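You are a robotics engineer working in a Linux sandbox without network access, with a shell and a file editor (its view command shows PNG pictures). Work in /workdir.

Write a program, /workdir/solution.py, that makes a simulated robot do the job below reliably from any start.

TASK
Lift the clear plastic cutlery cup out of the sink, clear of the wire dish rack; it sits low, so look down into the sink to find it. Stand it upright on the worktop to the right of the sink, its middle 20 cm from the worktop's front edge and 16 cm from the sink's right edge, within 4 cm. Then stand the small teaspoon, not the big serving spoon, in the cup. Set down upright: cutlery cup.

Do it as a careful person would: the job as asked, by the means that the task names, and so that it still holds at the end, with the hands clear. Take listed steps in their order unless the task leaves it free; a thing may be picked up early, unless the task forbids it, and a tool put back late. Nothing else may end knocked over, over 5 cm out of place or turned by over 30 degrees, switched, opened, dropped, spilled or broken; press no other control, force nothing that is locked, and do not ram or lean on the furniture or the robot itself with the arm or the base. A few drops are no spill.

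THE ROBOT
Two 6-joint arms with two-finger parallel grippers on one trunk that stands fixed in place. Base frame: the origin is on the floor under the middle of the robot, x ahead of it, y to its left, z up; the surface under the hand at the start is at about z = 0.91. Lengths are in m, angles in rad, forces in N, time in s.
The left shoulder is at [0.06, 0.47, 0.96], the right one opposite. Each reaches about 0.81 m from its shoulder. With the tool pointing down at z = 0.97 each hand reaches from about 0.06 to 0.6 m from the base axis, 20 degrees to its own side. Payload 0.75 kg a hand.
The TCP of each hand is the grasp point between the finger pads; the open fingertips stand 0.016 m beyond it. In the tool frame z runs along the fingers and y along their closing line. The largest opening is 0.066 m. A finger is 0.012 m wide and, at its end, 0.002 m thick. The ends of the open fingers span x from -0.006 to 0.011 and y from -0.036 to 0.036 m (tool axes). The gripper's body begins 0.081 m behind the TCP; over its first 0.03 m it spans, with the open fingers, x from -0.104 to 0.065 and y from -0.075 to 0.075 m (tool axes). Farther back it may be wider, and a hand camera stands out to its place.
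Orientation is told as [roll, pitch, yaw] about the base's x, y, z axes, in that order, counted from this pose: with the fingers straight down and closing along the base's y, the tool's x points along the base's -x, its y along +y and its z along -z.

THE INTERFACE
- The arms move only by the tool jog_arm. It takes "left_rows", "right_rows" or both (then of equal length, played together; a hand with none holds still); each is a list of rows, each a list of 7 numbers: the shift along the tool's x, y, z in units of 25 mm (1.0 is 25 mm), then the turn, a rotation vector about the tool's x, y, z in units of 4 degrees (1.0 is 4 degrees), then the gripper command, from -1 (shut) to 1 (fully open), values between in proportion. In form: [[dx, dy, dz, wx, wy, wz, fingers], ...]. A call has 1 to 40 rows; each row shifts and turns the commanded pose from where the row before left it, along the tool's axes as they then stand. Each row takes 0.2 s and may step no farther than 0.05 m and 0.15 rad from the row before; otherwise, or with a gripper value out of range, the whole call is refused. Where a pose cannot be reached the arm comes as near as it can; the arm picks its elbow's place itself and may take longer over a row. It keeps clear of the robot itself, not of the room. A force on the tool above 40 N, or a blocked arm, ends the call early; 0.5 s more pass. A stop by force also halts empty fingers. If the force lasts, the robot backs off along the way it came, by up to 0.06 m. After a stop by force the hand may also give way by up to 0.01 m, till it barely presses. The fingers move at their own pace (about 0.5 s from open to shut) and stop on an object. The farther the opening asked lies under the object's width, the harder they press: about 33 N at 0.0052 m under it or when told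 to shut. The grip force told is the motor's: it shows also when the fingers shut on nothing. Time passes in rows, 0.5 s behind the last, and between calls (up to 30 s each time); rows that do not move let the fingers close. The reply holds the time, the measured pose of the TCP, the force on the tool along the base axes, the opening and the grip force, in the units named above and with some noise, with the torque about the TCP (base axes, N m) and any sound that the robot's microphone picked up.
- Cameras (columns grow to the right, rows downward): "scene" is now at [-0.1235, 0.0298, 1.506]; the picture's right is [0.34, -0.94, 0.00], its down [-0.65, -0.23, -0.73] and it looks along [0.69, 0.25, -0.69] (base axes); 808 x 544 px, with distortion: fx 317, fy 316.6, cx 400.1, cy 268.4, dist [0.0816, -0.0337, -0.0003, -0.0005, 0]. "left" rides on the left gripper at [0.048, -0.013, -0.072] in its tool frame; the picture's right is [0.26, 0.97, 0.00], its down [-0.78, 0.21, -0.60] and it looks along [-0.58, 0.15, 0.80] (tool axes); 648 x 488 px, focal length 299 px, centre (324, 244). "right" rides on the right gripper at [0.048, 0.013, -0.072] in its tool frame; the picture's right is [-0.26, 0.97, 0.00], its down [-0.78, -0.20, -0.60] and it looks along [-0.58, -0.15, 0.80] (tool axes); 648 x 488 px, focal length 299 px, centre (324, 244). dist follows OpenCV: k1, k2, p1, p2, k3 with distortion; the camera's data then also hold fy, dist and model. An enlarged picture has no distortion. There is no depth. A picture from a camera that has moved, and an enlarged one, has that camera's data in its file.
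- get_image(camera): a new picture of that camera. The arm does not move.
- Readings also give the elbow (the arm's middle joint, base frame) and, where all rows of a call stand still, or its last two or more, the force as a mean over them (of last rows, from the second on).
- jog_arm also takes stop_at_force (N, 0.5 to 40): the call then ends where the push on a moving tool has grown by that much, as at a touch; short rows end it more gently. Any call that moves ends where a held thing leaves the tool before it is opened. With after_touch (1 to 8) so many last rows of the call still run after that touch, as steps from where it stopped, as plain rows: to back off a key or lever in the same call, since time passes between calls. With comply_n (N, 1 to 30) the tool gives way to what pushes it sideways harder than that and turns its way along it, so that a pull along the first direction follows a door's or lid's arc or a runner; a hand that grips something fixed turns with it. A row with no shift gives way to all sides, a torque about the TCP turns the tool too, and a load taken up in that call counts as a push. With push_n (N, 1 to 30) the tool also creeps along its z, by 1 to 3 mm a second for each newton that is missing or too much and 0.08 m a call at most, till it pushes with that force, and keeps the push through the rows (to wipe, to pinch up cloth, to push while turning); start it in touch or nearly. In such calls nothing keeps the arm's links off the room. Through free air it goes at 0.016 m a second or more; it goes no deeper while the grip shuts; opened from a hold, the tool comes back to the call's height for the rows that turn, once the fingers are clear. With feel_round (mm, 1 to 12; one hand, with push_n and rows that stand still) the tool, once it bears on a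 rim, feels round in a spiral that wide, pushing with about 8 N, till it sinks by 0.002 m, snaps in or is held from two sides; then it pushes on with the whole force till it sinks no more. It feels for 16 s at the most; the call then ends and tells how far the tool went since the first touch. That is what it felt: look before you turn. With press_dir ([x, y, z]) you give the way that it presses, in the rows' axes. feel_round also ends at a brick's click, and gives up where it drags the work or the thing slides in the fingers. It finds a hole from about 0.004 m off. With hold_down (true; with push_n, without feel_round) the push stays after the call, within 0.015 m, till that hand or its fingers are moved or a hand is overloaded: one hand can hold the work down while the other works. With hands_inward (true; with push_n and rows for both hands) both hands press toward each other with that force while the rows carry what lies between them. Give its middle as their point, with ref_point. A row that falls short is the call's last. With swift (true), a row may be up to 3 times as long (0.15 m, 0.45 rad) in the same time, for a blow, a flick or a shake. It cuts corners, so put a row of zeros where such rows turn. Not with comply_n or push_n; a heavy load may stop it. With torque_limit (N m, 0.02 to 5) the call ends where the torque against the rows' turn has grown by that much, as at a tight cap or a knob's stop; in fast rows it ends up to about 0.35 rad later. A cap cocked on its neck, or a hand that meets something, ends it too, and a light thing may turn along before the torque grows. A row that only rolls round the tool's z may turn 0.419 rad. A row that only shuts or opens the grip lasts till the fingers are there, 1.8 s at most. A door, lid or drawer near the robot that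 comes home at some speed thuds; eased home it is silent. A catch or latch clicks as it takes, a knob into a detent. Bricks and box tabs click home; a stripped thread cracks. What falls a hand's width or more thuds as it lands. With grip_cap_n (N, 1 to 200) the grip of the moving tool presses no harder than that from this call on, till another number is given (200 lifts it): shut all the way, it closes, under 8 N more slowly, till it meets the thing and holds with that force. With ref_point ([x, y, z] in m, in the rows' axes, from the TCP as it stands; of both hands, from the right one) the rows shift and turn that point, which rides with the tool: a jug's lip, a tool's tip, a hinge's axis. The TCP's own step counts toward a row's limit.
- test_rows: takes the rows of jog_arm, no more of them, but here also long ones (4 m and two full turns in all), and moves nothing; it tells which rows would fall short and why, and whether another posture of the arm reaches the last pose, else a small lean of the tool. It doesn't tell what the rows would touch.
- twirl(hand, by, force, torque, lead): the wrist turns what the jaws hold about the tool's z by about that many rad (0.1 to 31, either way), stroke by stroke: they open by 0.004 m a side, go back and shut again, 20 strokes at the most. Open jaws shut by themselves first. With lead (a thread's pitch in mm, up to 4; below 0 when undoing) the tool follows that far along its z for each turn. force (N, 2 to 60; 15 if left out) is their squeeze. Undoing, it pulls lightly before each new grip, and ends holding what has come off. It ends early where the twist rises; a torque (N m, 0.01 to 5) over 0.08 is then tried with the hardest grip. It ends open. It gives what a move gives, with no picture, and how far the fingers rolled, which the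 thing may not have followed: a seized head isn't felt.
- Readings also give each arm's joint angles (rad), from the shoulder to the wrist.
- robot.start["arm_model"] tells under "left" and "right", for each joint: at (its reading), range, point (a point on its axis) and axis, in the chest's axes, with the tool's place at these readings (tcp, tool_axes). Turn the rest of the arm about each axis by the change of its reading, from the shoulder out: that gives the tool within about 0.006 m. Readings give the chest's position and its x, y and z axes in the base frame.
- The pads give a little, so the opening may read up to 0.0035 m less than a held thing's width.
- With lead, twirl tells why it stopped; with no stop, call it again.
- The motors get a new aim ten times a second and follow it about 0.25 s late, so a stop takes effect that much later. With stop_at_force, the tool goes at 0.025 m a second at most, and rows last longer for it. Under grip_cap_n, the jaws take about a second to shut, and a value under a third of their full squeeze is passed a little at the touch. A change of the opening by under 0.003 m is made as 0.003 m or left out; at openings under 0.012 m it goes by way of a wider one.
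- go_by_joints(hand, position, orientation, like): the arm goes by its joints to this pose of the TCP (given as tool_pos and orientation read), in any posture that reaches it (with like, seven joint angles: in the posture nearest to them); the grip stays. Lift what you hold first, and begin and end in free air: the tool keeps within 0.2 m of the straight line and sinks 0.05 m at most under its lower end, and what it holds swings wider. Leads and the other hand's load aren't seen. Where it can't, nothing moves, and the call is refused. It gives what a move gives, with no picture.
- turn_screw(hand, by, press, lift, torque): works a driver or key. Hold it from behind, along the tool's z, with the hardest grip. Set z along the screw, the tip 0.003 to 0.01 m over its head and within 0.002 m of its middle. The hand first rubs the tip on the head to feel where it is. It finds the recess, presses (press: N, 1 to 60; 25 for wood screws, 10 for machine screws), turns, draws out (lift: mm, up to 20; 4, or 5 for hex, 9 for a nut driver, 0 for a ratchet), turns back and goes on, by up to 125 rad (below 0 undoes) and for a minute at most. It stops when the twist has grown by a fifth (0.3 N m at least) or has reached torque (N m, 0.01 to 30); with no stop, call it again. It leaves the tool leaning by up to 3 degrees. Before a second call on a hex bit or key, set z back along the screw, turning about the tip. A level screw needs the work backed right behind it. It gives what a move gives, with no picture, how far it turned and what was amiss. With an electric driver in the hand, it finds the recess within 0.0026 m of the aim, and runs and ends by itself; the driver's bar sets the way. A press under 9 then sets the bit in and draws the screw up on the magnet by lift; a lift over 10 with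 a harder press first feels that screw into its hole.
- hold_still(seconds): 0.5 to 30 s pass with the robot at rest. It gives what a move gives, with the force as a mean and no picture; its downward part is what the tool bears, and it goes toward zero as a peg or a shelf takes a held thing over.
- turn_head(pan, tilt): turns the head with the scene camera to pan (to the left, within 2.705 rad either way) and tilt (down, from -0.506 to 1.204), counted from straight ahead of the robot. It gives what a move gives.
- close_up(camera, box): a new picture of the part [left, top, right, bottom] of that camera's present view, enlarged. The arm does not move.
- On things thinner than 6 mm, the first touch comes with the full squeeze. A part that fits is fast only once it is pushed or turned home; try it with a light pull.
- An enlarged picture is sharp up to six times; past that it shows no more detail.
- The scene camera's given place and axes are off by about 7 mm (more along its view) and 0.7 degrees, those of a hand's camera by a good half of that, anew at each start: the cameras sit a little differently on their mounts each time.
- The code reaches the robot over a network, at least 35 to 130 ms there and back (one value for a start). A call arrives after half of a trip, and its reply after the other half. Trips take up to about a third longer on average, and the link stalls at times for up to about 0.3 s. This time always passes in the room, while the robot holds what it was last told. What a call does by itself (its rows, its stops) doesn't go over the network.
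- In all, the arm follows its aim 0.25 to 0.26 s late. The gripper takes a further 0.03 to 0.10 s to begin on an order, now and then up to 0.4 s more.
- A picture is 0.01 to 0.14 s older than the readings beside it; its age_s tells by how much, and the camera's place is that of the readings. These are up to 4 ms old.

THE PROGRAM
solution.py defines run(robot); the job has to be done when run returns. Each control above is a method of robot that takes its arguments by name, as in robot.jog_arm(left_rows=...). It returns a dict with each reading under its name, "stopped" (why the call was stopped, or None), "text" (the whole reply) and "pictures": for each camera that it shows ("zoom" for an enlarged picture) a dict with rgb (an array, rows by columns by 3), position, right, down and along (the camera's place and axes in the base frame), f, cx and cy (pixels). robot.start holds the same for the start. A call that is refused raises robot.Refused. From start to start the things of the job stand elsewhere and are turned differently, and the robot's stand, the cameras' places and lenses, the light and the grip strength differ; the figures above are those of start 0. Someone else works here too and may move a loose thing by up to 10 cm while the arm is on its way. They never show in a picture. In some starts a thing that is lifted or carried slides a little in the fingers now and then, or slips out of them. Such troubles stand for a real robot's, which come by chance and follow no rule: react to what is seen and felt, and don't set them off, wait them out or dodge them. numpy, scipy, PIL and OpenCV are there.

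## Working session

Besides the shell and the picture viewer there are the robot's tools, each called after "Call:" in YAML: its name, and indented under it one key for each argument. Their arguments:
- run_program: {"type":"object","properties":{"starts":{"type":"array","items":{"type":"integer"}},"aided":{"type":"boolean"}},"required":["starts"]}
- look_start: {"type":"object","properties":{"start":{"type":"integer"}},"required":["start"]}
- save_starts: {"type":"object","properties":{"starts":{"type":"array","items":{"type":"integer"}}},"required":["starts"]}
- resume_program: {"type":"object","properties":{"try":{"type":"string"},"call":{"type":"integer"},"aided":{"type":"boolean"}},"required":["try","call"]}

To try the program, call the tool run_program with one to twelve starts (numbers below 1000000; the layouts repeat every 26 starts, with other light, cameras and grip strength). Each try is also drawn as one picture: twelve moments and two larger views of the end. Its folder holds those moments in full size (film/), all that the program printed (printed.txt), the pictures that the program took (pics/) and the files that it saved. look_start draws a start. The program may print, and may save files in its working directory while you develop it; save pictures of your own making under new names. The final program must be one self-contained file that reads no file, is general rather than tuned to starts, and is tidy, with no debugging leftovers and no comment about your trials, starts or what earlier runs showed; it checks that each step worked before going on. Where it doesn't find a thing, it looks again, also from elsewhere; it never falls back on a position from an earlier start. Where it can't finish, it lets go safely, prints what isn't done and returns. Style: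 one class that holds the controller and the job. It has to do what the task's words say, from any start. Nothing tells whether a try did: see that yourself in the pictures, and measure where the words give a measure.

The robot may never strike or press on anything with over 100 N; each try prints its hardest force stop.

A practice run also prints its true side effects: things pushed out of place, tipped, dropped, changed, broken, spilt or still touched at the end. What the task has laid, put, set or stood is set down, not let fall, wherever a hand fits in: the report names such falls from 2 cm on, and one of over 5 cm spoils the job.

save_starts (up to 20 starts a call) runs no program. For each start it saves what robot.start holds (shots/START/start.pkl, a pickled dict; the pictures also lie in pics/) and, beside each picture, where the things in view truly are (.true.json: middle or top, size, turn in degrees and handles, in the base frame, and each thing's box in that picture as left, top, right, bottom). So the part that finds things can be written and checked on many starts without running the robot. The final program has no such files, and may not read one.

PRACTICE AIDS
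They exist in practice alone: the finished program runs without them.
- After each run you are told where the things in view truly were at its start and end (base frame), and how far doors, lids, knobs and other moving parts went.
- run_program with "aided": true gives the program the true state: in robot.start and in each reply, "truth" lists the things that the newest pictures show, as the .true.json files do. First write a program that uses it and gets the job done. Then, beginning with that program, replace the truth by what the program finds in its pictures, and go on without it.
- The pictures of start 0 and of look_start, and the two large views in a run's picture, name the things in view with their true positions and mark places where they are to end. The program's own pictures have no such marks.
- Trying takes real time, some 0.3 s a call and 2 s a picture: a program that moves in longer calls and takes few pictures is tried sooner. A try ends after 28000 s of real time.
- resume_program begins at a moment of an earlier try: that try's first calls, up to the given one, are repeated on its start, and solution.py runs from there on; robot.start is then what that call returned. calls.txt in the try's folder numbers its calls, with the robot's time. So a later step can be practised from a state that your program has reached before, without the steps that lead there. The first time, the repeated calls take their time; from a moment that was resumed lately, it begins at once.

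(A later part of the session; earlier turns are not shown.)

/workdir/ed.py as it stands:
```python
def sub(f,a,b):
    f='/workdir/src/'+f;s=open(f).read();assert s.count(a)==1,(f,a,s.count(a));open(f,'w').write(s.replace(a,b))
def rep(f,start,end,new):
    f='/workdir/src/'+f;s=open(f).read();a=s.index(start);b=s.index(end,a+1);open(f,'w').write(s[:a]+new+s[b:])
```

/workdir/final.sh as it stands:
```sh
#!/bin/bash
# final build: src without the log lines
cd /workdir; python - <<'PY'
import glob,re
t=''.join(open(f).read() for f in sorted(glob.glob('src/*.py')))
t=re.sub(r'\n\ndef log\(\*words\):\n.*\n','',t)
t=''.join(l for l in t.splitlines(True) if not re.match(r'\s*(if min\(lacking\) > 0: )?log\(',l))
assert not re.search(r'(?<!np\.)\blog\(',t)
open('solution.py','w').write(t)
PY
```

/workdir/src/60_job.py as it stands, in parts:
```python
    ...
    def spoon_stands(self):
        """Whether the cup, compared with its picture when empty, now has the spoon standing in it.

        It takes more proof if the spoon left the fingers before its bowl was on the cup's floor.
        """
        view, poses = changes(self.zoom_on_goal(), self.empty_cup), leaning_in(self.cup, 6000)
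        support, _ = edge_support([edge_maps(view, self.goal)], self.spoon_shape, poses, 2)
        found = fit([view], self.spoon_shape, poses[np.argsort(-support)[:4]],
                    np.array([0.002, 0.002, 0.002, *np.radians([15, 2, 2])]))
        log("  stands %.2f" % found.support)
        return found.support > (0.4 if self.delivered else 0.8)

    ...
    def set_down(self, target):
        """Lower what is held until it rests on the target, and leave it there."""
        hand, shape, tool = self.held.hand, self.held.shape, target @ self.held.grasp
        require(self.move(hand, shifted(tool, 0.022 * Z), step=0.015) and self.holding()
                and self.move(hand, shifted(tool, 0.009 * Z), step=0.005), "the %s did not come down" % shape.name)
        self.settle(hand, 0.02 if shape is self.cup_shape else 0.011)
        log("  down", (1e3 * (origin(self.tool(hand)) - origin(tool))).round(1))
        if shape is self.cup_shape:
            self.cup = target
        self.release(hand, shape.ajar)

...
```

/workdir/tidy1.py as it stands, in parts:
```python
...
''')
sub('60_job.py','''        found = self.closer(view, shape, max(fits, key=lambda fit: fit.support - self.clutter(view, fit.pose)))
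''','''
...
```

View /workdir/v.png

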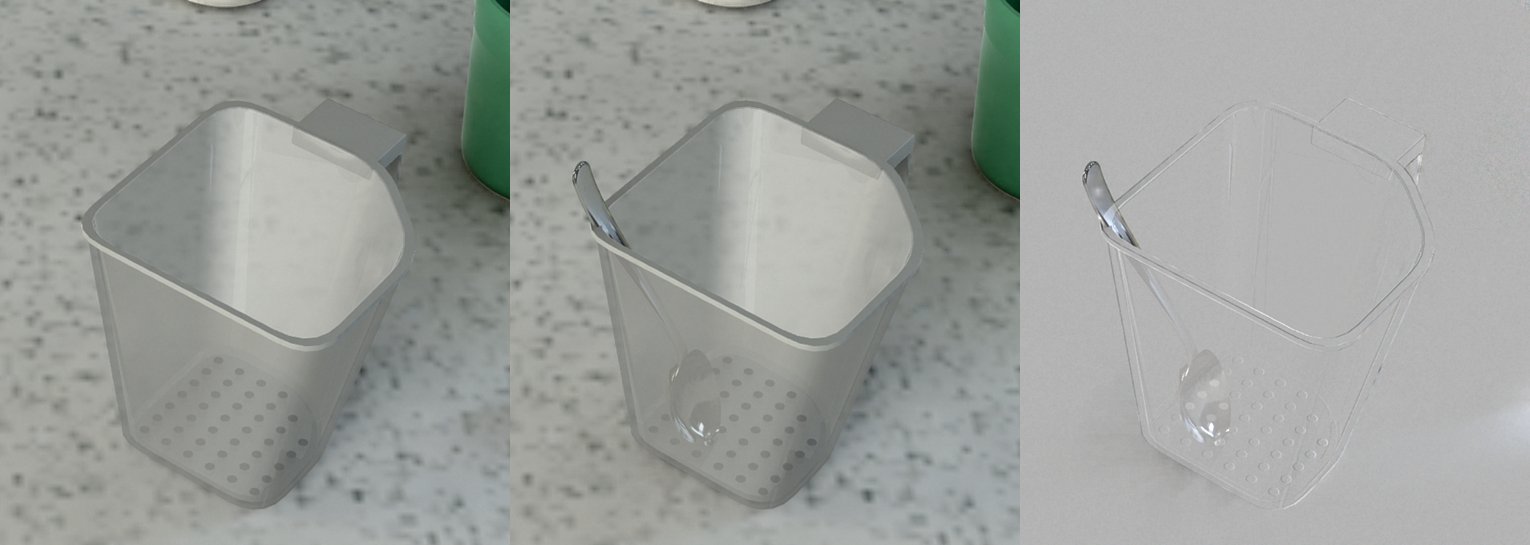

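```bash
cd /workdir && python - <<'EOF'
from ed import *
sub('60_job.py','(0.4 if self.delivered else 0.8)','(0.3 if self.delivered else 0.8)')
sub('60_job.py','0.02 if shape is self.cup_shape else 0.011','0.032 if shape is self.cup_shape else 0.011')
EOF
./final.sh && python -c "import solution" && grep -n "open(\|pickle\|truth\|print(" solution.py; cp solution.py old/final1.py; sed -n '/^class CutleryJob/,/def readings/p' solution.py; tail -75 solution.py
```

```text
1400:                    print("Done: the cutlery cup stands in its place with the teaspoon in it.")
1403:                print("Setback:", trouble)
1408:        print("Not done:", "standing the teaspoon in the cup." if self.cup_in_place()
class CutleryJob:
    """Controller for the two arms, and the job."""

    def __init__(self, robot):
        self.robot = robot
        self.state = robot.start
        self.troubles = RuntimeError, ValueError, robot.Refused
        chest = np.array(robot.start["chest position"])
        self.arms = {h: read_arm(robot.start["arm_model"][h], chest) for h in HANDS}
        self.errors = {camera: np.zeros(12) for camera in (*HANDS, "scene")}
        self.mount = {h: inverted(self.tool(h)) @ make_view(robot.start["pictures"][h], h, None).told for h in HANDS}
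        self.leading = {h: np.zeros(6) for h in HANDS}
        self.lead = {h: np.zeros(6) for h in HANDS}
        self.aim = {h: self.joints(h) for h in HANDS}
        self.opening = {h: OPEN for h in HANDS}
        self.cup_shape, self.spoon_shape = cup_shape(), spoon_shape()
        self.cup_grasps, self.spoon_grasps = cup_grasps(), spoon_grasps()
        self.overview = self.sink = self.edge = self.goal = self.things = None
        self.cup = self.spoon = self.held = self.empty_cup = None
        self.cup_asides, self.delivered = 0, False

    # ------------------------------------------------------------- motion

    def readings(self, hand):
    def cup_in_place(self, within=0.02):
        return self.cup is not None and norm(origin(self.cup) - self.goal) < within

    def next_step(self):
        """With both arms out of the way, see how things stand and do what is due; True when nothing is."""
        require(all([self.park(hand) for hand in HANDS]), "an arm can't get out of the way")
        view = self.zoom_on_worktop()
        last = self.cup if self.cup is not None and origin(self.cup)[2] > TOP - 0.01 else None
        self.cup = self.find_cup(view, last)
        if self.cup is None and last is not None:
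            self.cup = self.look_over_worktop(self.find_cup)
        if self.empty_cup is not None and self.cup_in_place(0.027):
            if self.spoon_stands():
                return True
            self.delivered = False
        if not self.delivered:
            self.spoon = self.find_spoon(view)
            if self.spoon is None:
                self.spoon = self.look_over_worktop(self.find_spoon)
        self.map_things(view)
        if self.cup_in_place():
            self.spoon_step()
        else:
            self.cup_step()
        return False

    def cup_step(self):
        """Bring the cup toward its place, once the spoon lies where it can be taken afterwards."""
        plan = None if self.spoon is None else self.plan_spoon(frame(np.eye(3), self.goal))
        if plan is not None and plan.ease > 0 and not plan.final:
            self.move_spoon(plan)
            return
        if self.cup is None:
            self.cup = self.look_into_sink()
        if self.cup is None:
            self.cup = self.look_over_worktop(self.find_cup)
        require(self.cup is not None, "the cutlery cup is not to be seen")
        if not self.cup_in_place():
            self.move_cup(self.plan_cup())

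    def spoon_step(self):
        """Bring the spoon toward the cup; if the cup is in the way of every grasp, set it aside first."""
        require(self.spoon is not None, "the teaspoon is not to be seen")
        plan = self.plan_spoon(self.cup)
        if plan.ease > 0:
            if plan.final:
                self.empty_cup = self.zoom_on_goal()
            self.move_spoon(plan)
        else:
            require(self.cup_asides < 2 and from_spoon(origin(self.cup), self.spoon) < 0.2,
                    "no arm can take the teaspoon")
            self.cup_asides += 1
            self.move_cup(self.plan_cup(aside=True))

    def run(self):
        setbacks = 0
        for _ in range(20):
            try:
                if self.goal is None:
                    self.prepare()
                if self.next_step():
                    print("Done: the cutlery cup stands in its place with the teaspoon in it.")
                    return
            except self.troubles as trouble:
                print("Setback:", trouble)
                self.let_go()
                setbacks += 1
                if setbacks == 8:
                    break
        print("Not done:", "standing the teaspoon in the cup." if self.cup_in_place()
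              else "placing the cutlery cup and standing the teaspoon in it.")


def run(robot):
    CutleryJob(robot).run()
```

Call:
run_program:
  starts: [260,261,262,263,264,265,266,267,268,269,270,271]

```text
start 260: the program ran to its end; ended at 286 s after 183 calls; force stops 0; side effects: none; picture: runs/015_start260/film.png
truly, at the start (base frame, m): cutlery cup middle [0.468, 0.162, 0.709], turned -95.0 degrees; teaspoon middle [0.361, -0.143, 0.917], turned -171.0 degrees; dishwasher power button middle [0.292, -0.205, 0.771], slid to -0.0 (shut 0.0, open 0.002); dishwasher program dial middle [0.283, -0.265, 0.777], turned to 0.0 degrees (shut 0.0, open 240.0); green mug middle [0.601, -0.246, 0.955], turned -120.0 degrees
truly, at the end (base frame, m): cutlery cup middle [0.456, -0.094, 0.964], turned -40.0 degrees; right worktop top [0.58, -0.63, 0.91], turned -90.0 degrees; teaspoon middle [0.447, -0.047, 0.978], turned -75.0 degrees; dishwasher start button middle [0.292, -0.545, 0.771], slid to -0.0 (shut 0.0, open 0.002); side plate middle [0.65, -0.65, 0.92], turned -90.0 degrees; cream bowl middle [0.64, -0.41, 0.932], turned -90.0 degrees
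truly, parts that move: dishwasher power button slides from 0 (shut) to 2 (open) mm: -0 at the start, -0 to -0 on the way, -0 at the end; dishwasher program dial turns from 0 (shut) to 240 (open) degrees: 0 at the start, 0 to 0 on the way, 0 at the end; dishwasher start button slides from 0 (shut) to 2 (open) mm: -0 at the start, -0 to -0 on the way, -0 at the end; disposer button slides from 0 (shut) to 5 (open) mm: -0 at the start, -0 to -0 on the way, -0 at the end; tap lever turns from 0 (shut) to 30 (open) degrees: -0 at the start, -0 to -0 on the way, -0 at the end; right sink cupboard door turns from 0 (shut) to 108 (open) degrees: 0 at the start, 0 to 0 on the way, 0 at the end
Done: the cutlery cup stands in its place with the teaspoon in it.

start 261: the program ran to its end; ended at 285 s after 177 calls; force stops 0; side effects: none; picture: runs/015_start261/film.png
truly, at the start (base frame, m): cutlery cup middle [0.468, 0.162, 0.709], turned -95.0 degrees; teaspoon middle [0.547, -0.088, 0.917], turned 108.0 degrees; dishwasher power button middle [0.292, -0.205, 0.771], slid to -0.0 (shut 0.0, open 0.002); dishwasher program dial middle [0.283, -0.265, 0.777], turned to 0.0 degrees (shut 0.0, open 240.0); green mug middle [0.601, -0.246, 0.955], turned -120.0 degrees
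truly, at the end (base frame, m): cutlery cup middle [0.46, -0.093, 0.964], turned -40.0 degrees; right worktop top [0.58, -0.63, 0.91], turned -90.0 degrees; teaspoon middle [0.449, -0.05, 0.976], turned -86.0 degrees; dishwasher start button middle [0.292, -0.545, 0.771], slid to -0.0 (shut 0.0, open 0.002); side plate middle [0.65, -0.65, 0.92], turned -90.0 degrees; cream bowl middle [0.64, -0.41, 0.932], turned -90.0 degrees
truly, parts that move: dishwasher power button slides from 0 (shut) to 2 (open) mm: -0 at the start, -0 to -0 on the way, -0 at the end; dishwasher program dial turns from 0 (shut) to 240 (open) degrees: 0 at the start, 0 to 0 on the way, 0 at the end; dishwasher start button slides from 0 (shut) to 2 (open) mm: -0 at the start, -0 to -0 on the way, -0 at the end; disposer button slides from 0 (shut) to 5 (open) mm: -0 at the start, -0 to -0 on the way, -0 at the end; tap lever turns from 0 (shut) to 30 (open) degrees: -0 at the start, -0 to -0 on the way, -0 at the end; temperature collar turns from 0 (shut) to 90 (open) degrees: -0 at the start, -0 to -0 on the way, -0 at the end; right sink cupboard door turns from 0 (shut) to 108 (open) degrees: 0 at the start, 0 to 0 on the way, 0 at the end
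Done: the cutlery cup stands in its place with the teaspoon in it.

start 262: the program ran to its end; ended at 291 s after 186 calls; force stops 0; side effects: none; picture: runs/015_start262/film.png
truly, at the start (base frame, m): cutlery cup middle [0.518, 0.112, 0.709], turned -95.0 degrees; right worktop top [0.63, -0.68, 0.91], turned -90.0 degrees; teaspoon middle [0.558, -0.156, 0.917], turned -29.0 degrees; dishwasher power button middle [0.342, -0.255, 0.771], slid to -0.0 (shut 0.0, open 0.002); dishwasher program dial middle [0.333, -0.315, 0.777], turned to 0.0 degrees (shut 0.0, open 240.0)
truly, at the end (base frame, m): cutlery cup middle [0.495, -0.121, 0.964], turned 129.0 degrees; right worktop top [0.63, -0.68, 0.91], turned -90.0 degrees; teaspoon middle [0.497, -0.102, 0.98], turned -101.0 degrees; cutlery cup top [0.498, -0.128, 0.914], turned 134.0 degrees; dishwasher start button middle [0.342, -0.595, 0.771], slid to -0.0 (shut 0.0, open 0.002)
truly, parts that move: dishwasher power button slides from 0 (shut) to 2 (open) mm: -0 at the start, -0 to -0 on the way, -0 at the end; dishwasher program dial turns from 0 (shut) to 240 (open) degrees: 0 at the start, 0 to 0 on the way, 0 at the end; dishwasher start button slides from 0 (shut) to 2 (open) mm: -0 at the start, -0 to -0 on the way, -0 at the end; disposer button slides from 0 (shut) to 5 (open) mm: -0 at the start, -0 to -0 on the way, -0 at the end; right sink cupboard door turns from 0 (shut) to 108 (open) degrees: 0 at the start, 0 to 0 on the way, 0 at the end; tap lever turns from 0 (shut) to 30 (open) degrees: -0 at the start, -0 to -0 on the way, -0 at the end
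Done: the cutlery cup stands in its place with the teaspoon in it.

start 263: the program ran to its end; ended at 235 s after 148 calls; force stops 0; side effects: none; picture: runs/015_start263/film.png
truly, at the start (base frame, m): cutlery cup middle [0.468, 0.362, 0.709], turned -95.0 degrees; right worktop top [0.58, -0.43, 0.91], turned -90.0 degrees; teaspoon middle [0.316, 0.057, 0.917], turned 109.0 degrees; dishwasher start button middle [0.292, -0.345, 0.771], slid to -0.0 (shut 0.0, open 0.002); serving spoon middle [0.37, -0.758, 0.916], turned -90.0 degrees; side plate middle [0.65, -0.45, 0.92], turned -90.0 degrees
truly, at the end (base frame, m): cutlery cup middle [0.453, 0.105, 0.964], turned -80.0 degrees; right worktop top [0.58, -0.43, 0.91], turned -90.0 degrees; teaspoon middle [0.45, 0.089, 0.979], turned 80.0 degrees; cutlery cup top [0.454, 0.113, 0.914], turned -75.0 degrees; serving spoon middle [0.37, -0.758, 0.916], turned -90.0 degrees; dishwasher start button middle [0.292, -0.345, 0.771], slid to -0.0 (shut 0.0, open 0.002); side plate middle [0.65, -0.45, 0.92], turned -90.0 degrees
truly, parts that move: dishwasher start button slides from 0 (shut) to 2 (open) mm: -0 at the start, -0 to -0 on the way, -0 at the end; dishwasher program dial turns from 0 (shut) to 240 (open) degrees: 0 at the start, 0 to 0 on the way, 0 at the end; dishwasher power button slides from 0 (shut) to 2 (open) mm: -0 at the start, -0 to -0 on the way, -0 at the end; disposer button slides from 0 (shut) to 5 (open) mm: -0 at the start, -0 to -0 on the way, -0 at the end; tap lever turns from 0 (shut) to 30 (open) degrees: -0 at the start, -0 to -0 on the way, -0 at the end; temperature collar turns from 0 (shut) to 90 (open) degrees: -0 at the start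, -0 to -0 on the way, -0 at the end; tap spout turns from 0 (shut) to 60 (open) degrees: 0 at the start, 0 to 0 on the way, 0 at the end; right sink cupboard door turns from 0 (shut) to 108 (open) degrees: 0 at the start, 0 to 0 on the way, 0 at the end
Done: the cutlery cup stands in its place with the teaspoon in it.

start 264: the program ran to its end; ended at 296 s after 186 calls; force stops 0; side effects: none; picture: runs/015_start264/film.png
truly, at the start (base frame, m): cutlery cup middle [0.468, 0.162, 0.709], turned -95.0 degrees; teaspoon middle [0.381, -0.114, 0.917], turned -146.0 degrees; dishwasher power button middle [0.292, -0.205, 0.771], slid to -0.0 (shut 0.0, open 0.002); dishwasher program dial middle [0.283, -0.265, 0.777], turned to 0.0 degrees (shut 0.0, open 240.0); green mug middle [0.601, -0.246, 0.955], turned -120.0 degrees
truly, at the end (base frame, m): cutlery cup middle [0.46, -0.089, 0.964], turned -11.0 degrees; right worktop top [0.58, -0.63, 0.91], turned -90.0 degrees; teaspoon middle [0.459, -0.055, 0.981], turned -103.0 degrees; cutlery cup top [0.453, -0.086, 0.914], turned -6.0 degrees; dishwasher start button middle [0.292, -0.545, 0.771], slid to -0.0 (shut 0.0, open 0.002); side plate middle [0.65, -0.65, 0.92], turned -90.0 degrees; cream bowl middle [0.64, -0.41, 0.932], turned -90.0 degrees
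truly, parts that move: dishwasher power button slides from 0 (shut) to 2 (open) mm: -0 at the start, -0 to -0 on the way, -0 at the end; dishwasher program dial turns from 0 (shut) to 240 (open) degrees: 0 at the start, 0 to 0 on the way, 0 at the end; dishwasher start button slides from 0 (shut) to 2 (open) mm: -0 at the start, -0 to -0 on the way, -0 at the end; disposer button slides from 0 (shut) to 5 (open) mm: -0 at the start, -0 to -0 on the way, -0 at the end; tap lever turns from 0 (shut) to 30 (open) degrees: -0 at the start, -0 to -0 on the way, -0 at the end; temperature collar turns from 0 (shut) to 90 (open) degrees: -0 at the start, -0 to -0 on the way, -0 at the end; right sink cupboard door turns from 0 (shut) to 108 (open) degrees: 0 at the start, 0 to 0 on the way, 0 at the end
Done: the cutlery cup stands in its place with the teaspoon in it.

start 265: the program ran to its end; ended at 311 s after 187 calls; force stops 0; side effects: none; picture: runs/015_start265/film.png
truly, at the start (base frame, m): cutlery cup middle [0.468, 0.262, 0.709], turned -95.0 degrees; teaspoon middle [0.334, -0.06, 0.917], turned -38.0 degrees; dishwasher power button middle [0.292, -0.105, 0.771], slid to -0.0 (shut 0.0, open 0.002); dishwasher program dial middle [0.283, -0.165, 0.777], turned to 0.0 degrees (shut 0.0, open 240.0); green mug middle [0.601, -0.146, 0.955], turned -120.0 degrees
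truly, at the end (base frame, m): cutlery cup middle [0.458, 0.013, 0.964], turned -7.0 degrees; right worktop top [0.58, -0.53, 0.91], turned -90.0 degrees; teaspoon middle [0.45, -0.016, 0.98], turned 108.0 degrees; cutlery cup top [0.451, 0.016, 0.914], turned -2.0 degrees; dishwasher start button middle [0.292, -0.445, 0.771], slid to -0.0 (shut 0.0, open 0.002); serving spoon middle [0.37, -0.858, 0.916], turned -90.0 degrees; side plate middle [0.65, -0.55, 0.92], turned -90.0 degrees
truly, parts that move: dishwasher power button slides from 0 (shut) to 2 (open) mm: -0 at the start, -0 to -0 on the way, -0 at the end; dishwasher program dial turns from 0 (shut) to 240 (open) degrees: 0 at the start, 0 to 0 on the way, 0 at the end; dishwasher start button slides from 0 (shut) to 2 (open) mm: -0 at the start, -0 to -0 on the way, -0 at the end; disposer button slides from 0 (shut) to 5 (open) mm: -0 at the start, -0 to -0 on the way, -0 at the end; tap lever turns from 0 (shut) to 30 (open) degrees: -0 at the start, -0 to -0 on the way, -0 at the end; right sink cupboard door turns from 0 (shut) to 108 (open) degrees: 0 at the start, 0 to 0 on the way, 0 at the end
Setback: the teaspoon did not get to its place
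Setback: the teaspoon is no longer where it was
Done: the cutlery cup stands in its place with the teaspoon in it.

start 266: the program ran to its end; ended at 294 s after 185 calls; force stops 0; side effects: none; picture: runs/015_start266/film.png
truly, at the start (base frame, m): cutlery cup middle [0.468, 0.062, 0.709], turned -95.0 degrees; right worktop top [0.58, -0.73, 0.91], turned -90.0 degrees; teaspoon middle [0.447, -0.249, 0.917], turned 154.0 degrees; dishwasher power button middle [0.292, -0.305, 0.771], slid to -0.0 (shut 0.0, open 0.002); green mug middle [0.601, -0.346, 0.955], turned -120.0 degrees; dishwasher program dial middle [0.283, -0.365, 0.777], turned to 0.0 degrees (shut 0.0, open 240.0)
truly, at the end (base frame, m): cutlery cup middle [0.457, -0.177, 0.964], turned 90.0 degrees; right worktop top [0.58, -0.73, 0.91], turned -90.0 degrees; teaspoon middle [0.46, -0.159, 0.98], turned -122.0 degrees; dishwasher start button middle [0.292, -0.645, 0.771], slid to -0.0 (shut 0.0, open 0.002); cream bowl middle [0.64, -0.51, 0.932], turned -90.0 degrees; dishwasher program dial middle [0.283, -0.365, 0.777], turned to 0.0 degrees (shut 0.0, open 240.0); green mug middle [0.601, -0.346, 0.955], turned -120.0 degrees
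truly, parts that move: dishwasher power button slides from 0 (shut) to 2 (open) mm: -0 at the start, -0 to -0 on the way, -0 at the end; dishwasher program dial turns from 0 (shut) to 240 (open) degrees: 0 at the start, 0 to 0 on the way, 0 at the end; dishwasher start button slides from 0 (shut) to 2 (open) mm: -0 at the start, -0 to -0 on the way, -0 at the end; disposer button slides from 0 (shut) to 5 (open) mm: -0 at the start, -0 to -0 on the way, -0 at the end; right sink cupboard door turns from 0 (shut) to 108 (open) degrees: 0 at the start, 0 to 0 on the way, 0 at the end; tap lever turns from 0 (shut) to 30 (open) degrees: -0 at the start, -0 to -0 on the way, -0 at the end
Done: the cutlery cup stands in its place with the teaspoon in it.

start 267: the program ran to its end; ended at 312 s after 209 calls; force stops 0; side effects: none; picture: runs/015_start267/film.png
truly, at the start (base frame, m): cutlery cup middle [0.568, 0.262, 0.709], turned -95.0 degrees; right worktop top [0.68, -0.53, 0.91], turned -90.0 degrees; teaspoon middle [0.527, -0.232, 0.917], turned -122.0 degrees; dishwasher power button middle [0.392, -0.105, 0.771], slid to -0.0 (shut 0.0, open 0.002); dishwasher program dial middle [0.383, -0.165, 0.777], turned to 0.0 degrees (shut 0.0, open 240.0)
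truly, at the end (base frame, m): cutlery cup middle [0.549, -0.003, 0.964], turned -20.0 degrees; right worktop top [0.68, -0.53, 0.91], turned -90.0 degrees; teaspoon middle [0.544, 0.029, 0.979], turned -121.0 degrees; cutlery cup top [0.543, 0.002, 0.914], turned -16.0 degrees; dishwasher start button middle [0.392, -0.445, 0.771], slid to -0.0 (shut 0.0, open 0.002); serving spoon middle [0.47, -0.858, 0.916], turned -90.0 degrees
truly, parts that move: dishwasher power button slides from 0 (shut) to 2 (open) mm: -0 at the start, -0 to -0 on the way, -0 at the end; dishwasher program dial turns from 0 (shut) to 240 (open) degrees: 0 at the start, 0 to 0 on the way, 0 at the end; dishwasher start button slides from 0 (shut) to 2 (open) mm: -0 at the start, -0 to -0 on the way, -0 at the end; disposer button slides from 0 (shut) to 5 (open) mm: -0 at the start, -0 to -0 on the way, -0 at the end; tap lever turns from 0 (shut) to 30 (open) degrees: -0 at the start, -0 to -0 on the way, -0 at the end; right sink cupboard door turns from 0 (shut) to 108 (open) degrees: 0 at the start, 0 to 0 on the way, 0 at the end
Setback: the fingers missed the teaspoon
Done: the cutlery cup stands in its place with the teaspoon in it.

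start 268: the program ran to its end; ended at 222 s after 143 calls; force stops 0; side effects: none; picture: runs/015_start268/film.png
truly, at the start (base frame, m): cutlery cup middle [0.468, 0.162, 0.709], turned -95.0 degrees; right worktop top [0.58, -0.63, 0.91], turned -90.0 degrees; teaspoon middle [0.345, -0.297, 0.917], turned 69.0 degrees; green mug middle [0.601, -0.246, 0.955], turned -120.0 degrees; dishwasher power button middle [0.292, -0.205, 0.771], slid to -0.0 (shut 0.0, open 0.002); dishwasher program dial middle [0.283, -0.265, 0.777], turned to 0.0 degrees (shut 0.0, open 240.0)
truly, at the end (base frame, m): cutlery cup middle [0.455, -0.097, 0.964], turned -39.0 degrees; right worktop top [0.58, -0.63, 0.91], turned -90.0 degrees; teaspoon middle [0.443, -0.049, 0.978], turned -86.0 degrees; cutlery cup top [0.451, -0.09, 0.914], turned -35.0 degrees; dishwasher start button middle [0.292, -0.545, 0.771], slid to -0.0 (shut 0.0, open 0.002); side plate middle [0.65, -0.65, 0.92], turned -90.0 degrees; cream bowl middle [0.64, -0.41, 0.932], turned -90.0 degrees
truly, parts that move: dishwasher power button slides from 0 (shut) to 2 (open) mm: -0 at the start, -0 to -0 on the way, -0 at the end; dishwasher program dial turns from 0 (shut) to 240 (open) degrees: 0 at the start, 0 to 0 on the way, 0 at the end; dishwasher start button slides from 0 (shut) to 2 (open) mm: -0 at the start, -0 to -0 on the way, -0 at the end; disposer button slides from 0 (shut) to 5 (open) mm: -0 at the start, -0 to -0 on the way, -0 at the end; tap lever turns from 0 (shut) to 30 (open) degrees: -0 at the start, -0 to -0 on the way, -0 at the end; right sink cupboard door turns from 0 (shut) to 108 (open) degrees: 0 at the start, 0 to 0 on the way,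 0 at the end
Done: the cutlery cup stands in its place with the teaspoon in it.

start 269: the program ran to its end; ended at 261 s after 167 calls; force stops 0; side effects: none; picture: runs/015_start269/film.png
truly, at the start (base frame, m): cutlery cup middle [0.518, 0.312, 0.709], turned -95.0 degrees; right worktop top [0.63, -0.48, 0.91], turned -90.0 degrees; teaspoon middle [0.468, -0.115, 0.917], turned -68.0 degrees; dishwasher program dial middle [0.333, -0.115, 0.777], turned to 0.0 degrees (shut 0.0, open 240.0); dishwasher power button middle [0.342, -0.055, 0.771], slid to -0.0 (shut 0.0, open 0.002); green mug middle [0.651, -0.096, 0.955], turned -120.0 degrees
truly, at the end (base frame, m): cutlery cup middle [0.51, 0.052, 0.964], turned -12.0 degrees; right worktop top [0.63, -0.48, 0.91], turned -90.0 degrees; teaspoon middle [0.504, 0.026, 0.98], turned 89.0 degrees; cutlery cup top [0.503, 0.056, 0.914], turned -8.0 degrees; serving spoon middle [0.42, -0.808, 0.916], turned -90.0 degrees; dishwasher start button middle [0.342, -0.395, 0.771], slid to -0.0 (shut 0.0, open 0.002)
truly, parts that move: dishwasher program dial turns from 0 (shut) to 240 (open) degrees: 0 at the start, 0 to 0 on the way, 0 at the end; dishwasher power button slides from 0 (shut) to 2 (open) mm: -0 at the start, -0 to -0 on the way, -0 at the end; dishwasher start button slides from 0 (shut) to 2 (open) mm: -0 at the start, -0 to -0 on the way, -0 at the end; disposer button slides from 0 (shut) to 5 (open) mm: -0 at the start, -0 to -0 on the way, -0 at the end; tap lever turns from 0 (shut) to 30 (open) degrees: -0 at the start, -0 to -0 on the way, -0 at the end; temperature collar turns from 0 (shut) to 90 (open) degrees: -0 at the start, -0 to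 -0 on the way, -0 at the end; right sink cupboard door turns from 0 (shut) to 108 (open) degrees: 0 at the start, 0 to 0 on the way, 0 at the end
Setback: the teaspoon did not come up
Done: the cutlery cup stands in its place with the teaspoon in it.

start 270: the program ran to its end; ended at 326 s after 210 calls; force stops 0; side effects: none; picture: runs/015_start270/film.png
truly, at the start (base frame, m): cutlery cup middle [0.568, 0.362, 0.709], turned -95.0 degrees; right worktop top [0.68, -0.43, 0.91], turned -90.0 degrees; teaspoon middle [0.512, -0.11, 0.917], turned 15.0 degrees; dishwasher start button middle [0.392, -0.345, 0.771], slid to -0.0 (shut 0.0, open 0.002); serving spoon middle [0.47, -0.758, 0.916], turned -90.0 degrees
truly, at the end (base frame, m): cutlery cup middle [0.559, 0.105, 0.964], turned -30.0 degrees; right worktop top [0.68, -0.43, 0.91], turned -90.0 degrees; teaspoon middle [0.554, 0.086, 0.98], turned 105.0 degrees; cutlery cup top [0.554, 0.111, 0.914], turned -25.0 degrees; serving spoon middle [0.47, -0.758, 0.916], turned -90.0 degrees
truly, parts that move: dishwasher start button slides from 0 (shut) to 2 (open) mm: -0 at the start, -0 to -0 on the way, -0 at the end; dishwasher program dial turns from 0 (shut) to 240 (open) degrees: 0 at the start, 0 to 0 on the way, 0 at the end; dishwasher power button slides from 0 (shut) to 2 (open) mm: -0 at the start, -0 to -0 on the way, -0 at the end; disposer button slides from 0 (shut) to 5 (open) mm: -0 at the start, -0 to -0 on the way, -0 at the end; tap lever turns from 0 (shut) to 30 (open) degrees: -0 at the start, -0 to -0 on the way, -0 at the end; right sink cupboard door turns from 0 (shut) to 108 (open) degrees: 0 at the start, 0 to 0 on the way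, 0 at the end
Setback: the fingers missed the teaspoon
Done: the cutlery cup stands in its place with the teaspoon in it.

start 271: the program ran to its end; ended at 176 s after 102 calls; force stops 0; side effects: none; picture: runs/015_start271/film.png
truly, at the start (base frame, m): cutlery cup middle [0.468, 0.262, 0.709], turned -95.0 degrees; right worktop top [0.58, -0.53, 0.91], turned -90.0 degrees; teaspoon middle [0.417, -0.237, 0.917], turned -6.0 degrees; cutlery cup top [0.471, 0.269, 0.66], turned -90.0 degrees; dishwasher power button middle [0.292, -0.105, 0.771], slid to -0.0 (shut 0.0, open 0.002); dishwasher program dial middle [0.283, -0.165, 0.777], turned to 0.0 degrees (shut 0.0, open 240.0); green mug middle [0.601, -0.146, 0.955], turned -120.0 degrees
truly, at the end (base frame, m): cutlery cup middle [0.454, 0.013, 0.964], turned -21.0 degrees; right worktop top [0.58, -0.53, 0.91], turned -90.0 degrees; teaspoon middle [0.451, 0.048, 0.98], turned -109.0 degrees; cutlery cup top [0.448, 0.018, 0.914], turned -17.0 degrees; dishwasher start button middle [0.292, -0.445, 0.771], slid to -0.0 (shut 0.0, open 0.002); serving spoon middle [0.37, -0.858, 0.916], turned -90.0 degrees; side plate middle [0.65, -0.55, 0.92], turned -90.0 degrees
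truly, parts that move: dishwasher power button slides from 0 (shut) to 2 (open) mm: -0 at the start, -0 to -0 on the way, -0 at the end; dishwasher program dial turns from 0 (shut) to 240 (open) degrees: 0 at the start, 0 to 0 on the way, 0 at the end; dishwasher start button slides from 0 (shut) to 2 (open) mm: -0 at the start, -0 to -0 on the way, -0 at the end; disposer button slides from 0 (shut) to 5 (open) mm: -0 at the start, -0 to -0 on the way, -0 at the end; tap lever turns from 0 (shut) to 30 (open) degrees: -0 at the start, -0 to -0 on the way, -0 at the end; right sink cupboard door turns from 0 (shut) to 108 (open) degrees: 0 at the start, 0 to 0 on the way, 0 at the end
Done: the cutlery cup stands in its place with the teaspoon in it.
```

View /workdir/runs/015_start262/film.png

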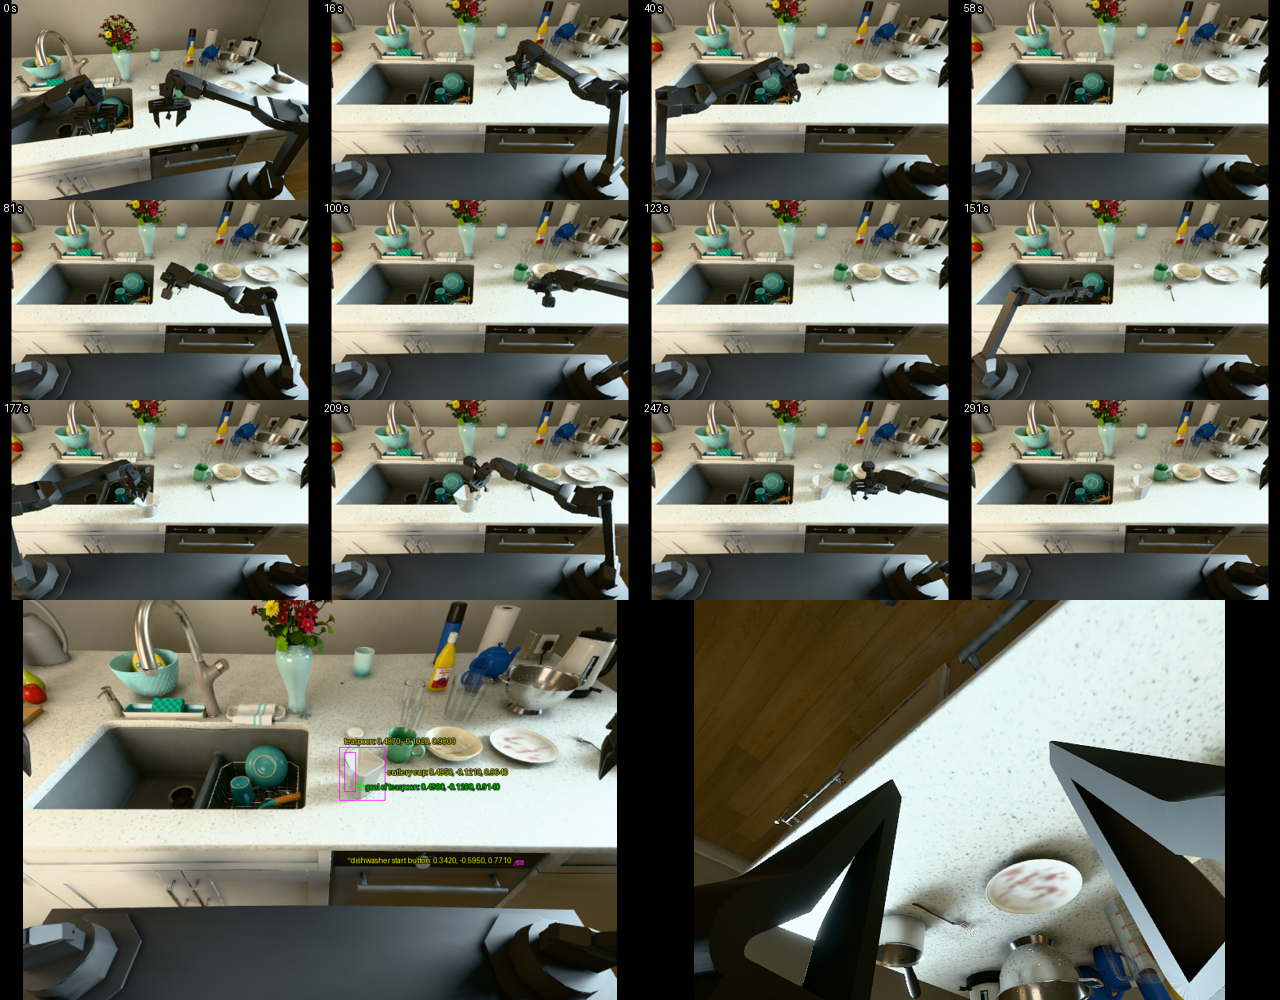

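```bash
cd /workdir; ls runs/015_start269 | head; head -5 runs/015_start269/calls.txt | cut -c1-300; grep -i -n "stop\|left the" runs/015_start*/calls.txt | cut -c1-250 | head
```

```text
calls.txt
film
film.png
pics
printed.txt
solution.py
1 2.8 s jog_arm
2 6.4 s jog_arm
3 7.7 s turn_head
4 7.7 s get_image
5 8.1 s close_up
```

```bash
cd /workdir && for s in 265 267 269 270; do echo $s: $(ls runs/015_start$s/pics | grep png | grep -v 000_ | sed 's/.png//;s/_zoom/z/;s/_right/R/;s/_left/L/;s/_scene/S/' | tr '\n' ' '); done
```

```text
265: 005S 006z 007z 011R 014R 018R 021R 028L 032L 035L 039L 042z 044z 045z 049L 054L 064L 065z 070L 071z 092z 093z 095z 101L 110L 111z 115L 116z 135z 136z 137z 139z 143L 168z 169z 170z 171z 173z 179L 181z 182z 183z 185z 186z 190L 210z 220z 221z 222z
267: 005S 006z 007z 010R 014R 017R 021R 026L 030L 034L 038L 040z 042z 048R 074z 075z 082R 122z 123z 127L 133L 141L 142z 145L 147z 165z 166z 168z 173L 184L 185z 188L 189z 205z 206z 208z 209z 214R 233z 243z 244z 245z
269: 005S 006z 007z 011R 014R 018R 022R 028L 032L 035L 039L 041z 043z 044z 052R 088z 089z 091z 095L 100L 109L 110z 113L 114z 128z 129z 130z 132z 137L 159z 160z 161z 162z 163z 168L 187z 197z 198z 199z
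270: 004S 005z 006z 010R 014R 017R 021R 027L 031L 034L 038L 040z 042z 043z 049R 075z 076z 077z 083R 116z 117z 118z 122L 128L 136L 137z 141L 142z 163z 164z 165z 171L 178L 180z 183L 184z 201z 202z 203z 205z 209L 232z 241z 242z 244z
```

```bash
cd /workdir && python - <<'EOF'
import cv2,numpy as np
rows=[]
for s,ns in ((267,('040_zoom','048_right','074_zoom')),(270,('040_zoom','049_right','075_zoom')),(269,('128_zoom','137_left','159_zoom')),(265,('135_zoom','143_left','168_zoom'))):
    r=[]
    for n in ns:
        im=cv2.imread(f'runs/015_start{s}/pics/{n}.png');im=cv2.resize(im,(480,324),interpolation=cv2.INTER_AREA)
        cv2.putText(im,f'{s} {n}',(4,16),0,.5,(0,0,255),1);r.append(im)
    rows.append(np.hstack(r))
cv2.imwrite('v.png',np.vstack(rows))
EOF
```

```text
(no output)
```

View /workdir/v.png

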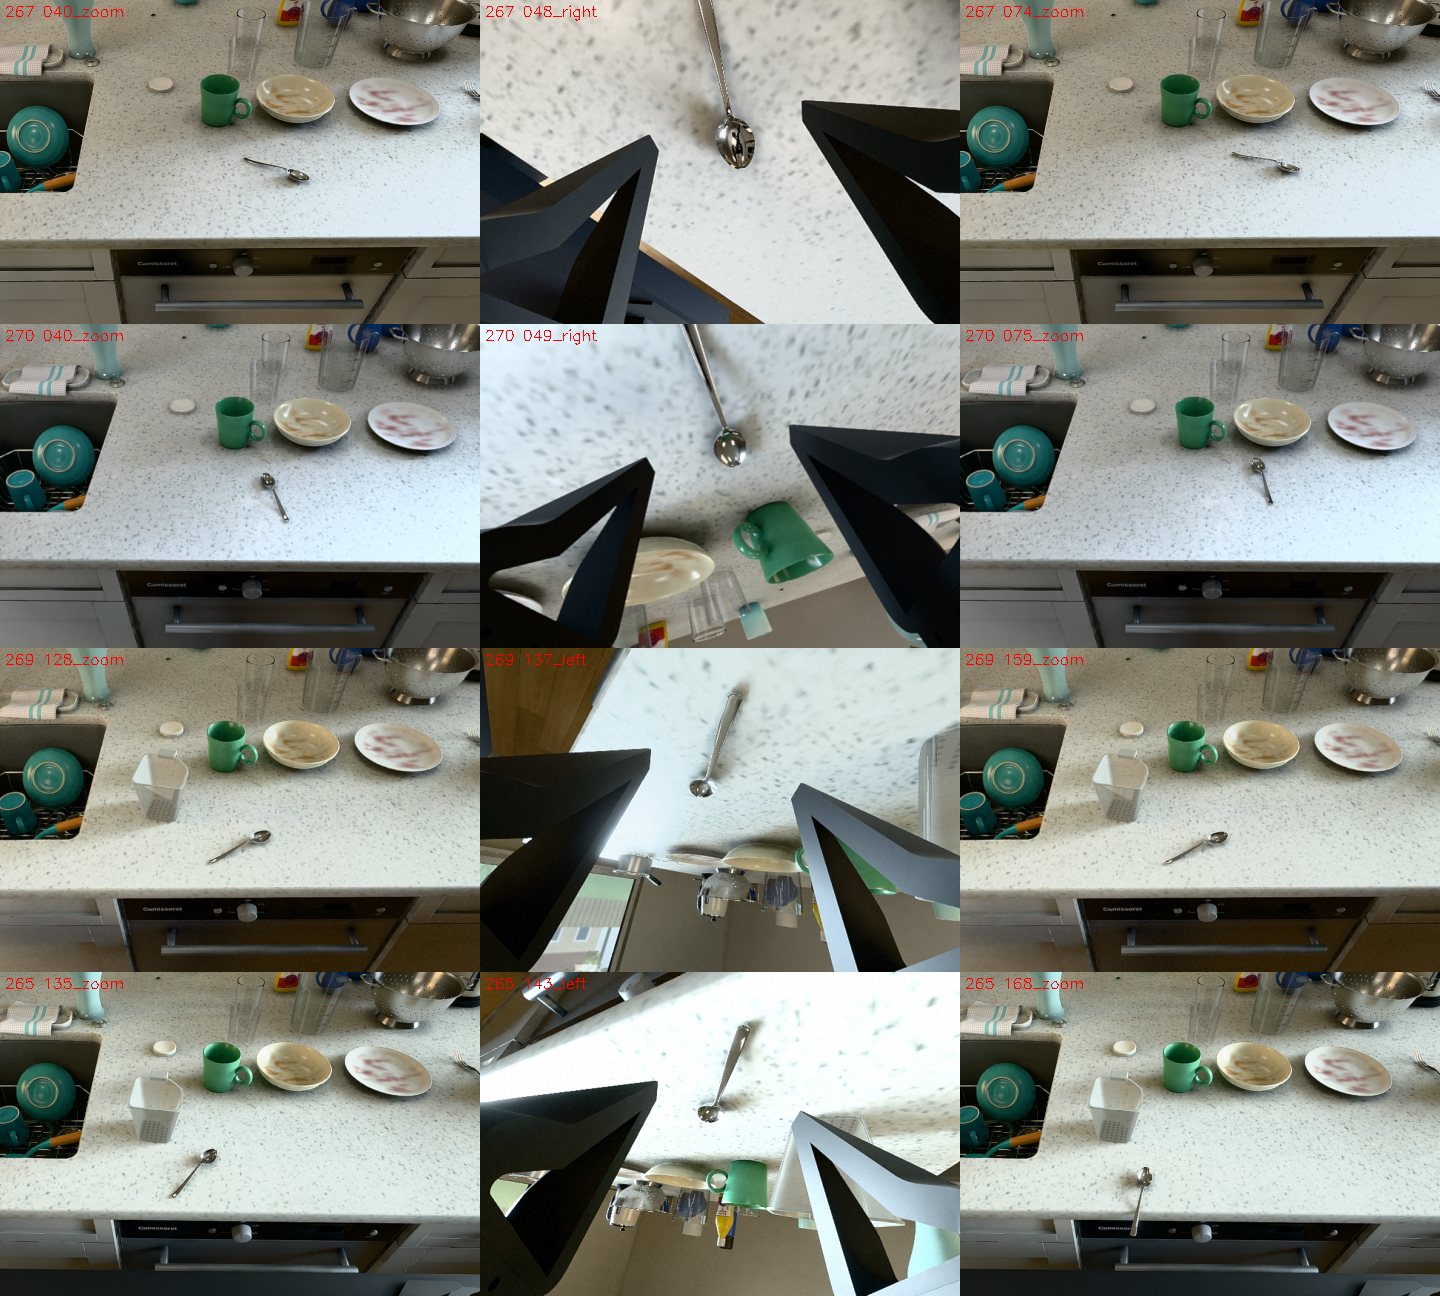

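```bash
cd /workdir && cat p1.py; cat shm.py | head -30; sed -n '140,170p' runs/015_start265/calls.txt | tr '\n' ';'
```

```text
# offline planner test on all layouts
import glob,json,pickle,time
exec(''.join(open(f).read() for f in sorted(glob.glob('src/*.py'))))
np.set_printoptions(suppress=True,linewidth=200,precision=3)
class R_: pass
def setup(s):
    r=R_();r.start=pickle.load(open(f'shots/{s}/start.pkl','rb'));j=CutleryJob(r);T={}
    for f in glob.glob(f'shots/{s}/pics/*.true.json'):
        for t in json.load(open(f))['things']:
            if 'centre' in t: T[t['name']]=t
    st=(np.array(T['cutlery cup']['centre'])-[0.468,0.162,0.709])*[1,1,0]
    j.sink=frame(np.eye(3),st+[0.369,0.075,TOP]);j.edge=-0.119;j.goal=st+[.45,-.087,TOP]
    g=plane_grid(j.sink,*j.AREA,0.002)-st
    j.things=np.minimum(np.minimum(norm(g[...,:2]-[.61,-.23])-.045,norm(g[...,:2]-[.68,-.26])-.05),norm(g[...,:2]-[.65,-.41])-.09)
    j.overview=Record(pose=frame(np.eye(3),[-.12,0,1.5]))
    j.cup=frame(turn(Z,np.radians(-5)),st+[.467,.169,.655]);sp=T['teaspoon'];j.spoon=frame(turn(Z,np.radians(sp['yaw'])),[*sp['centre'][:2],TOP])
    return j,st
def show(p,G,st,kind):
    g=G.poses[p.grasp]
    return '%s %.2f L%.0f %s>%s %.0f'%(p.hand[0],p.ease,np.degrees(np.arcsin(g[0 if kind=='s' or G.walls[p.grasp]==0 else 1,2])),(G.alongs[p.grasp].item(),round(np.degrees(np.arcsin(g[1,2])))) if kind=='s' else G.walls[p.grasp],(origin(p.target)-st)[:2].round(2),np.degrees(heading(axes(p.target)[:,0])))
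if __name__=='__main__':
  for s in range(26):
    j,st=setup(s);t=time.time();o=[]
    p=j.plan_spoon(frame(np.eye(3),j.goal))
    if not p.final: o.append('SP '+show(p,j.spoon_grasps,st,'s'));j.spoon=p.target
    for k in range(3):
        p=j.plan_cup();o.append('C '+show(p,j.cup_grasps,st,'c'));j.cup=p.target
        if norm(origin(j.cup)-j.goal)<1e-3: break
    p=j.plan_spoon(j.cup);o.append('IN '+show(p,j.spoon_grasps,st,'s')+' side%.2f '%abs(p.target[:3,1]@unit(j.goal-[-.12,0,1.5]))+str(p.final))
    print(s,st[:2].round(2),'%.1fs'%(time.time()-t),' | '.join(o))
from lib import *
# python shm.py cols scale run:i,j,k run:...
ims=[];lab=[]
for a in sys.argv[3:]:
    n,I=a.split(':');L=load(n).log
    for i in map(int,I.split(',')):
        ims.append(cv2.resize(L[i].rgb[...,::-1],(648,436 if L[i].camera=='scene' else 488)));lab.append(f'{n[9:]} {i} {L[i].tag}')
mont(ims,'v/a.png',int(sys.argv[1]),float(sys.argv[2]),lab)
140 224.3 s close_up;141 224.9 s close_up;142 229.5 s close_up;143 230.1 s close_up;144 238.4 s jog_arm;145 239.4 s jog_arm;146 240.4 s jog_arm;147 241.6 s hold_still;148 241.7 s get_image;149 251.1 s jog_arm;150 251.3 s close_up;151 254.1 s close_up;152 254.7 s close_up;153 259.4 s close_up;154 260.0 s close_up;155 264.4 s jog_arm;156 265.5 s jog_arm;157 266.7 s hold_still;158 266.8 s get_image;159 269.3 s jog_arm;160 270.9 s jog_arm;161 272.4 s jog_arm;162 273.2 s jog_arm;163 274.1 s jog_arm;164 274.9 s jog_arm;165 275.7 s jog_arm;166 276.6 s jog_arm;167 277.4 s jog_arm;168 278.2 s jog_arm;169 279.1 s jog_arm;170 279.9 s jog_arm;
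```

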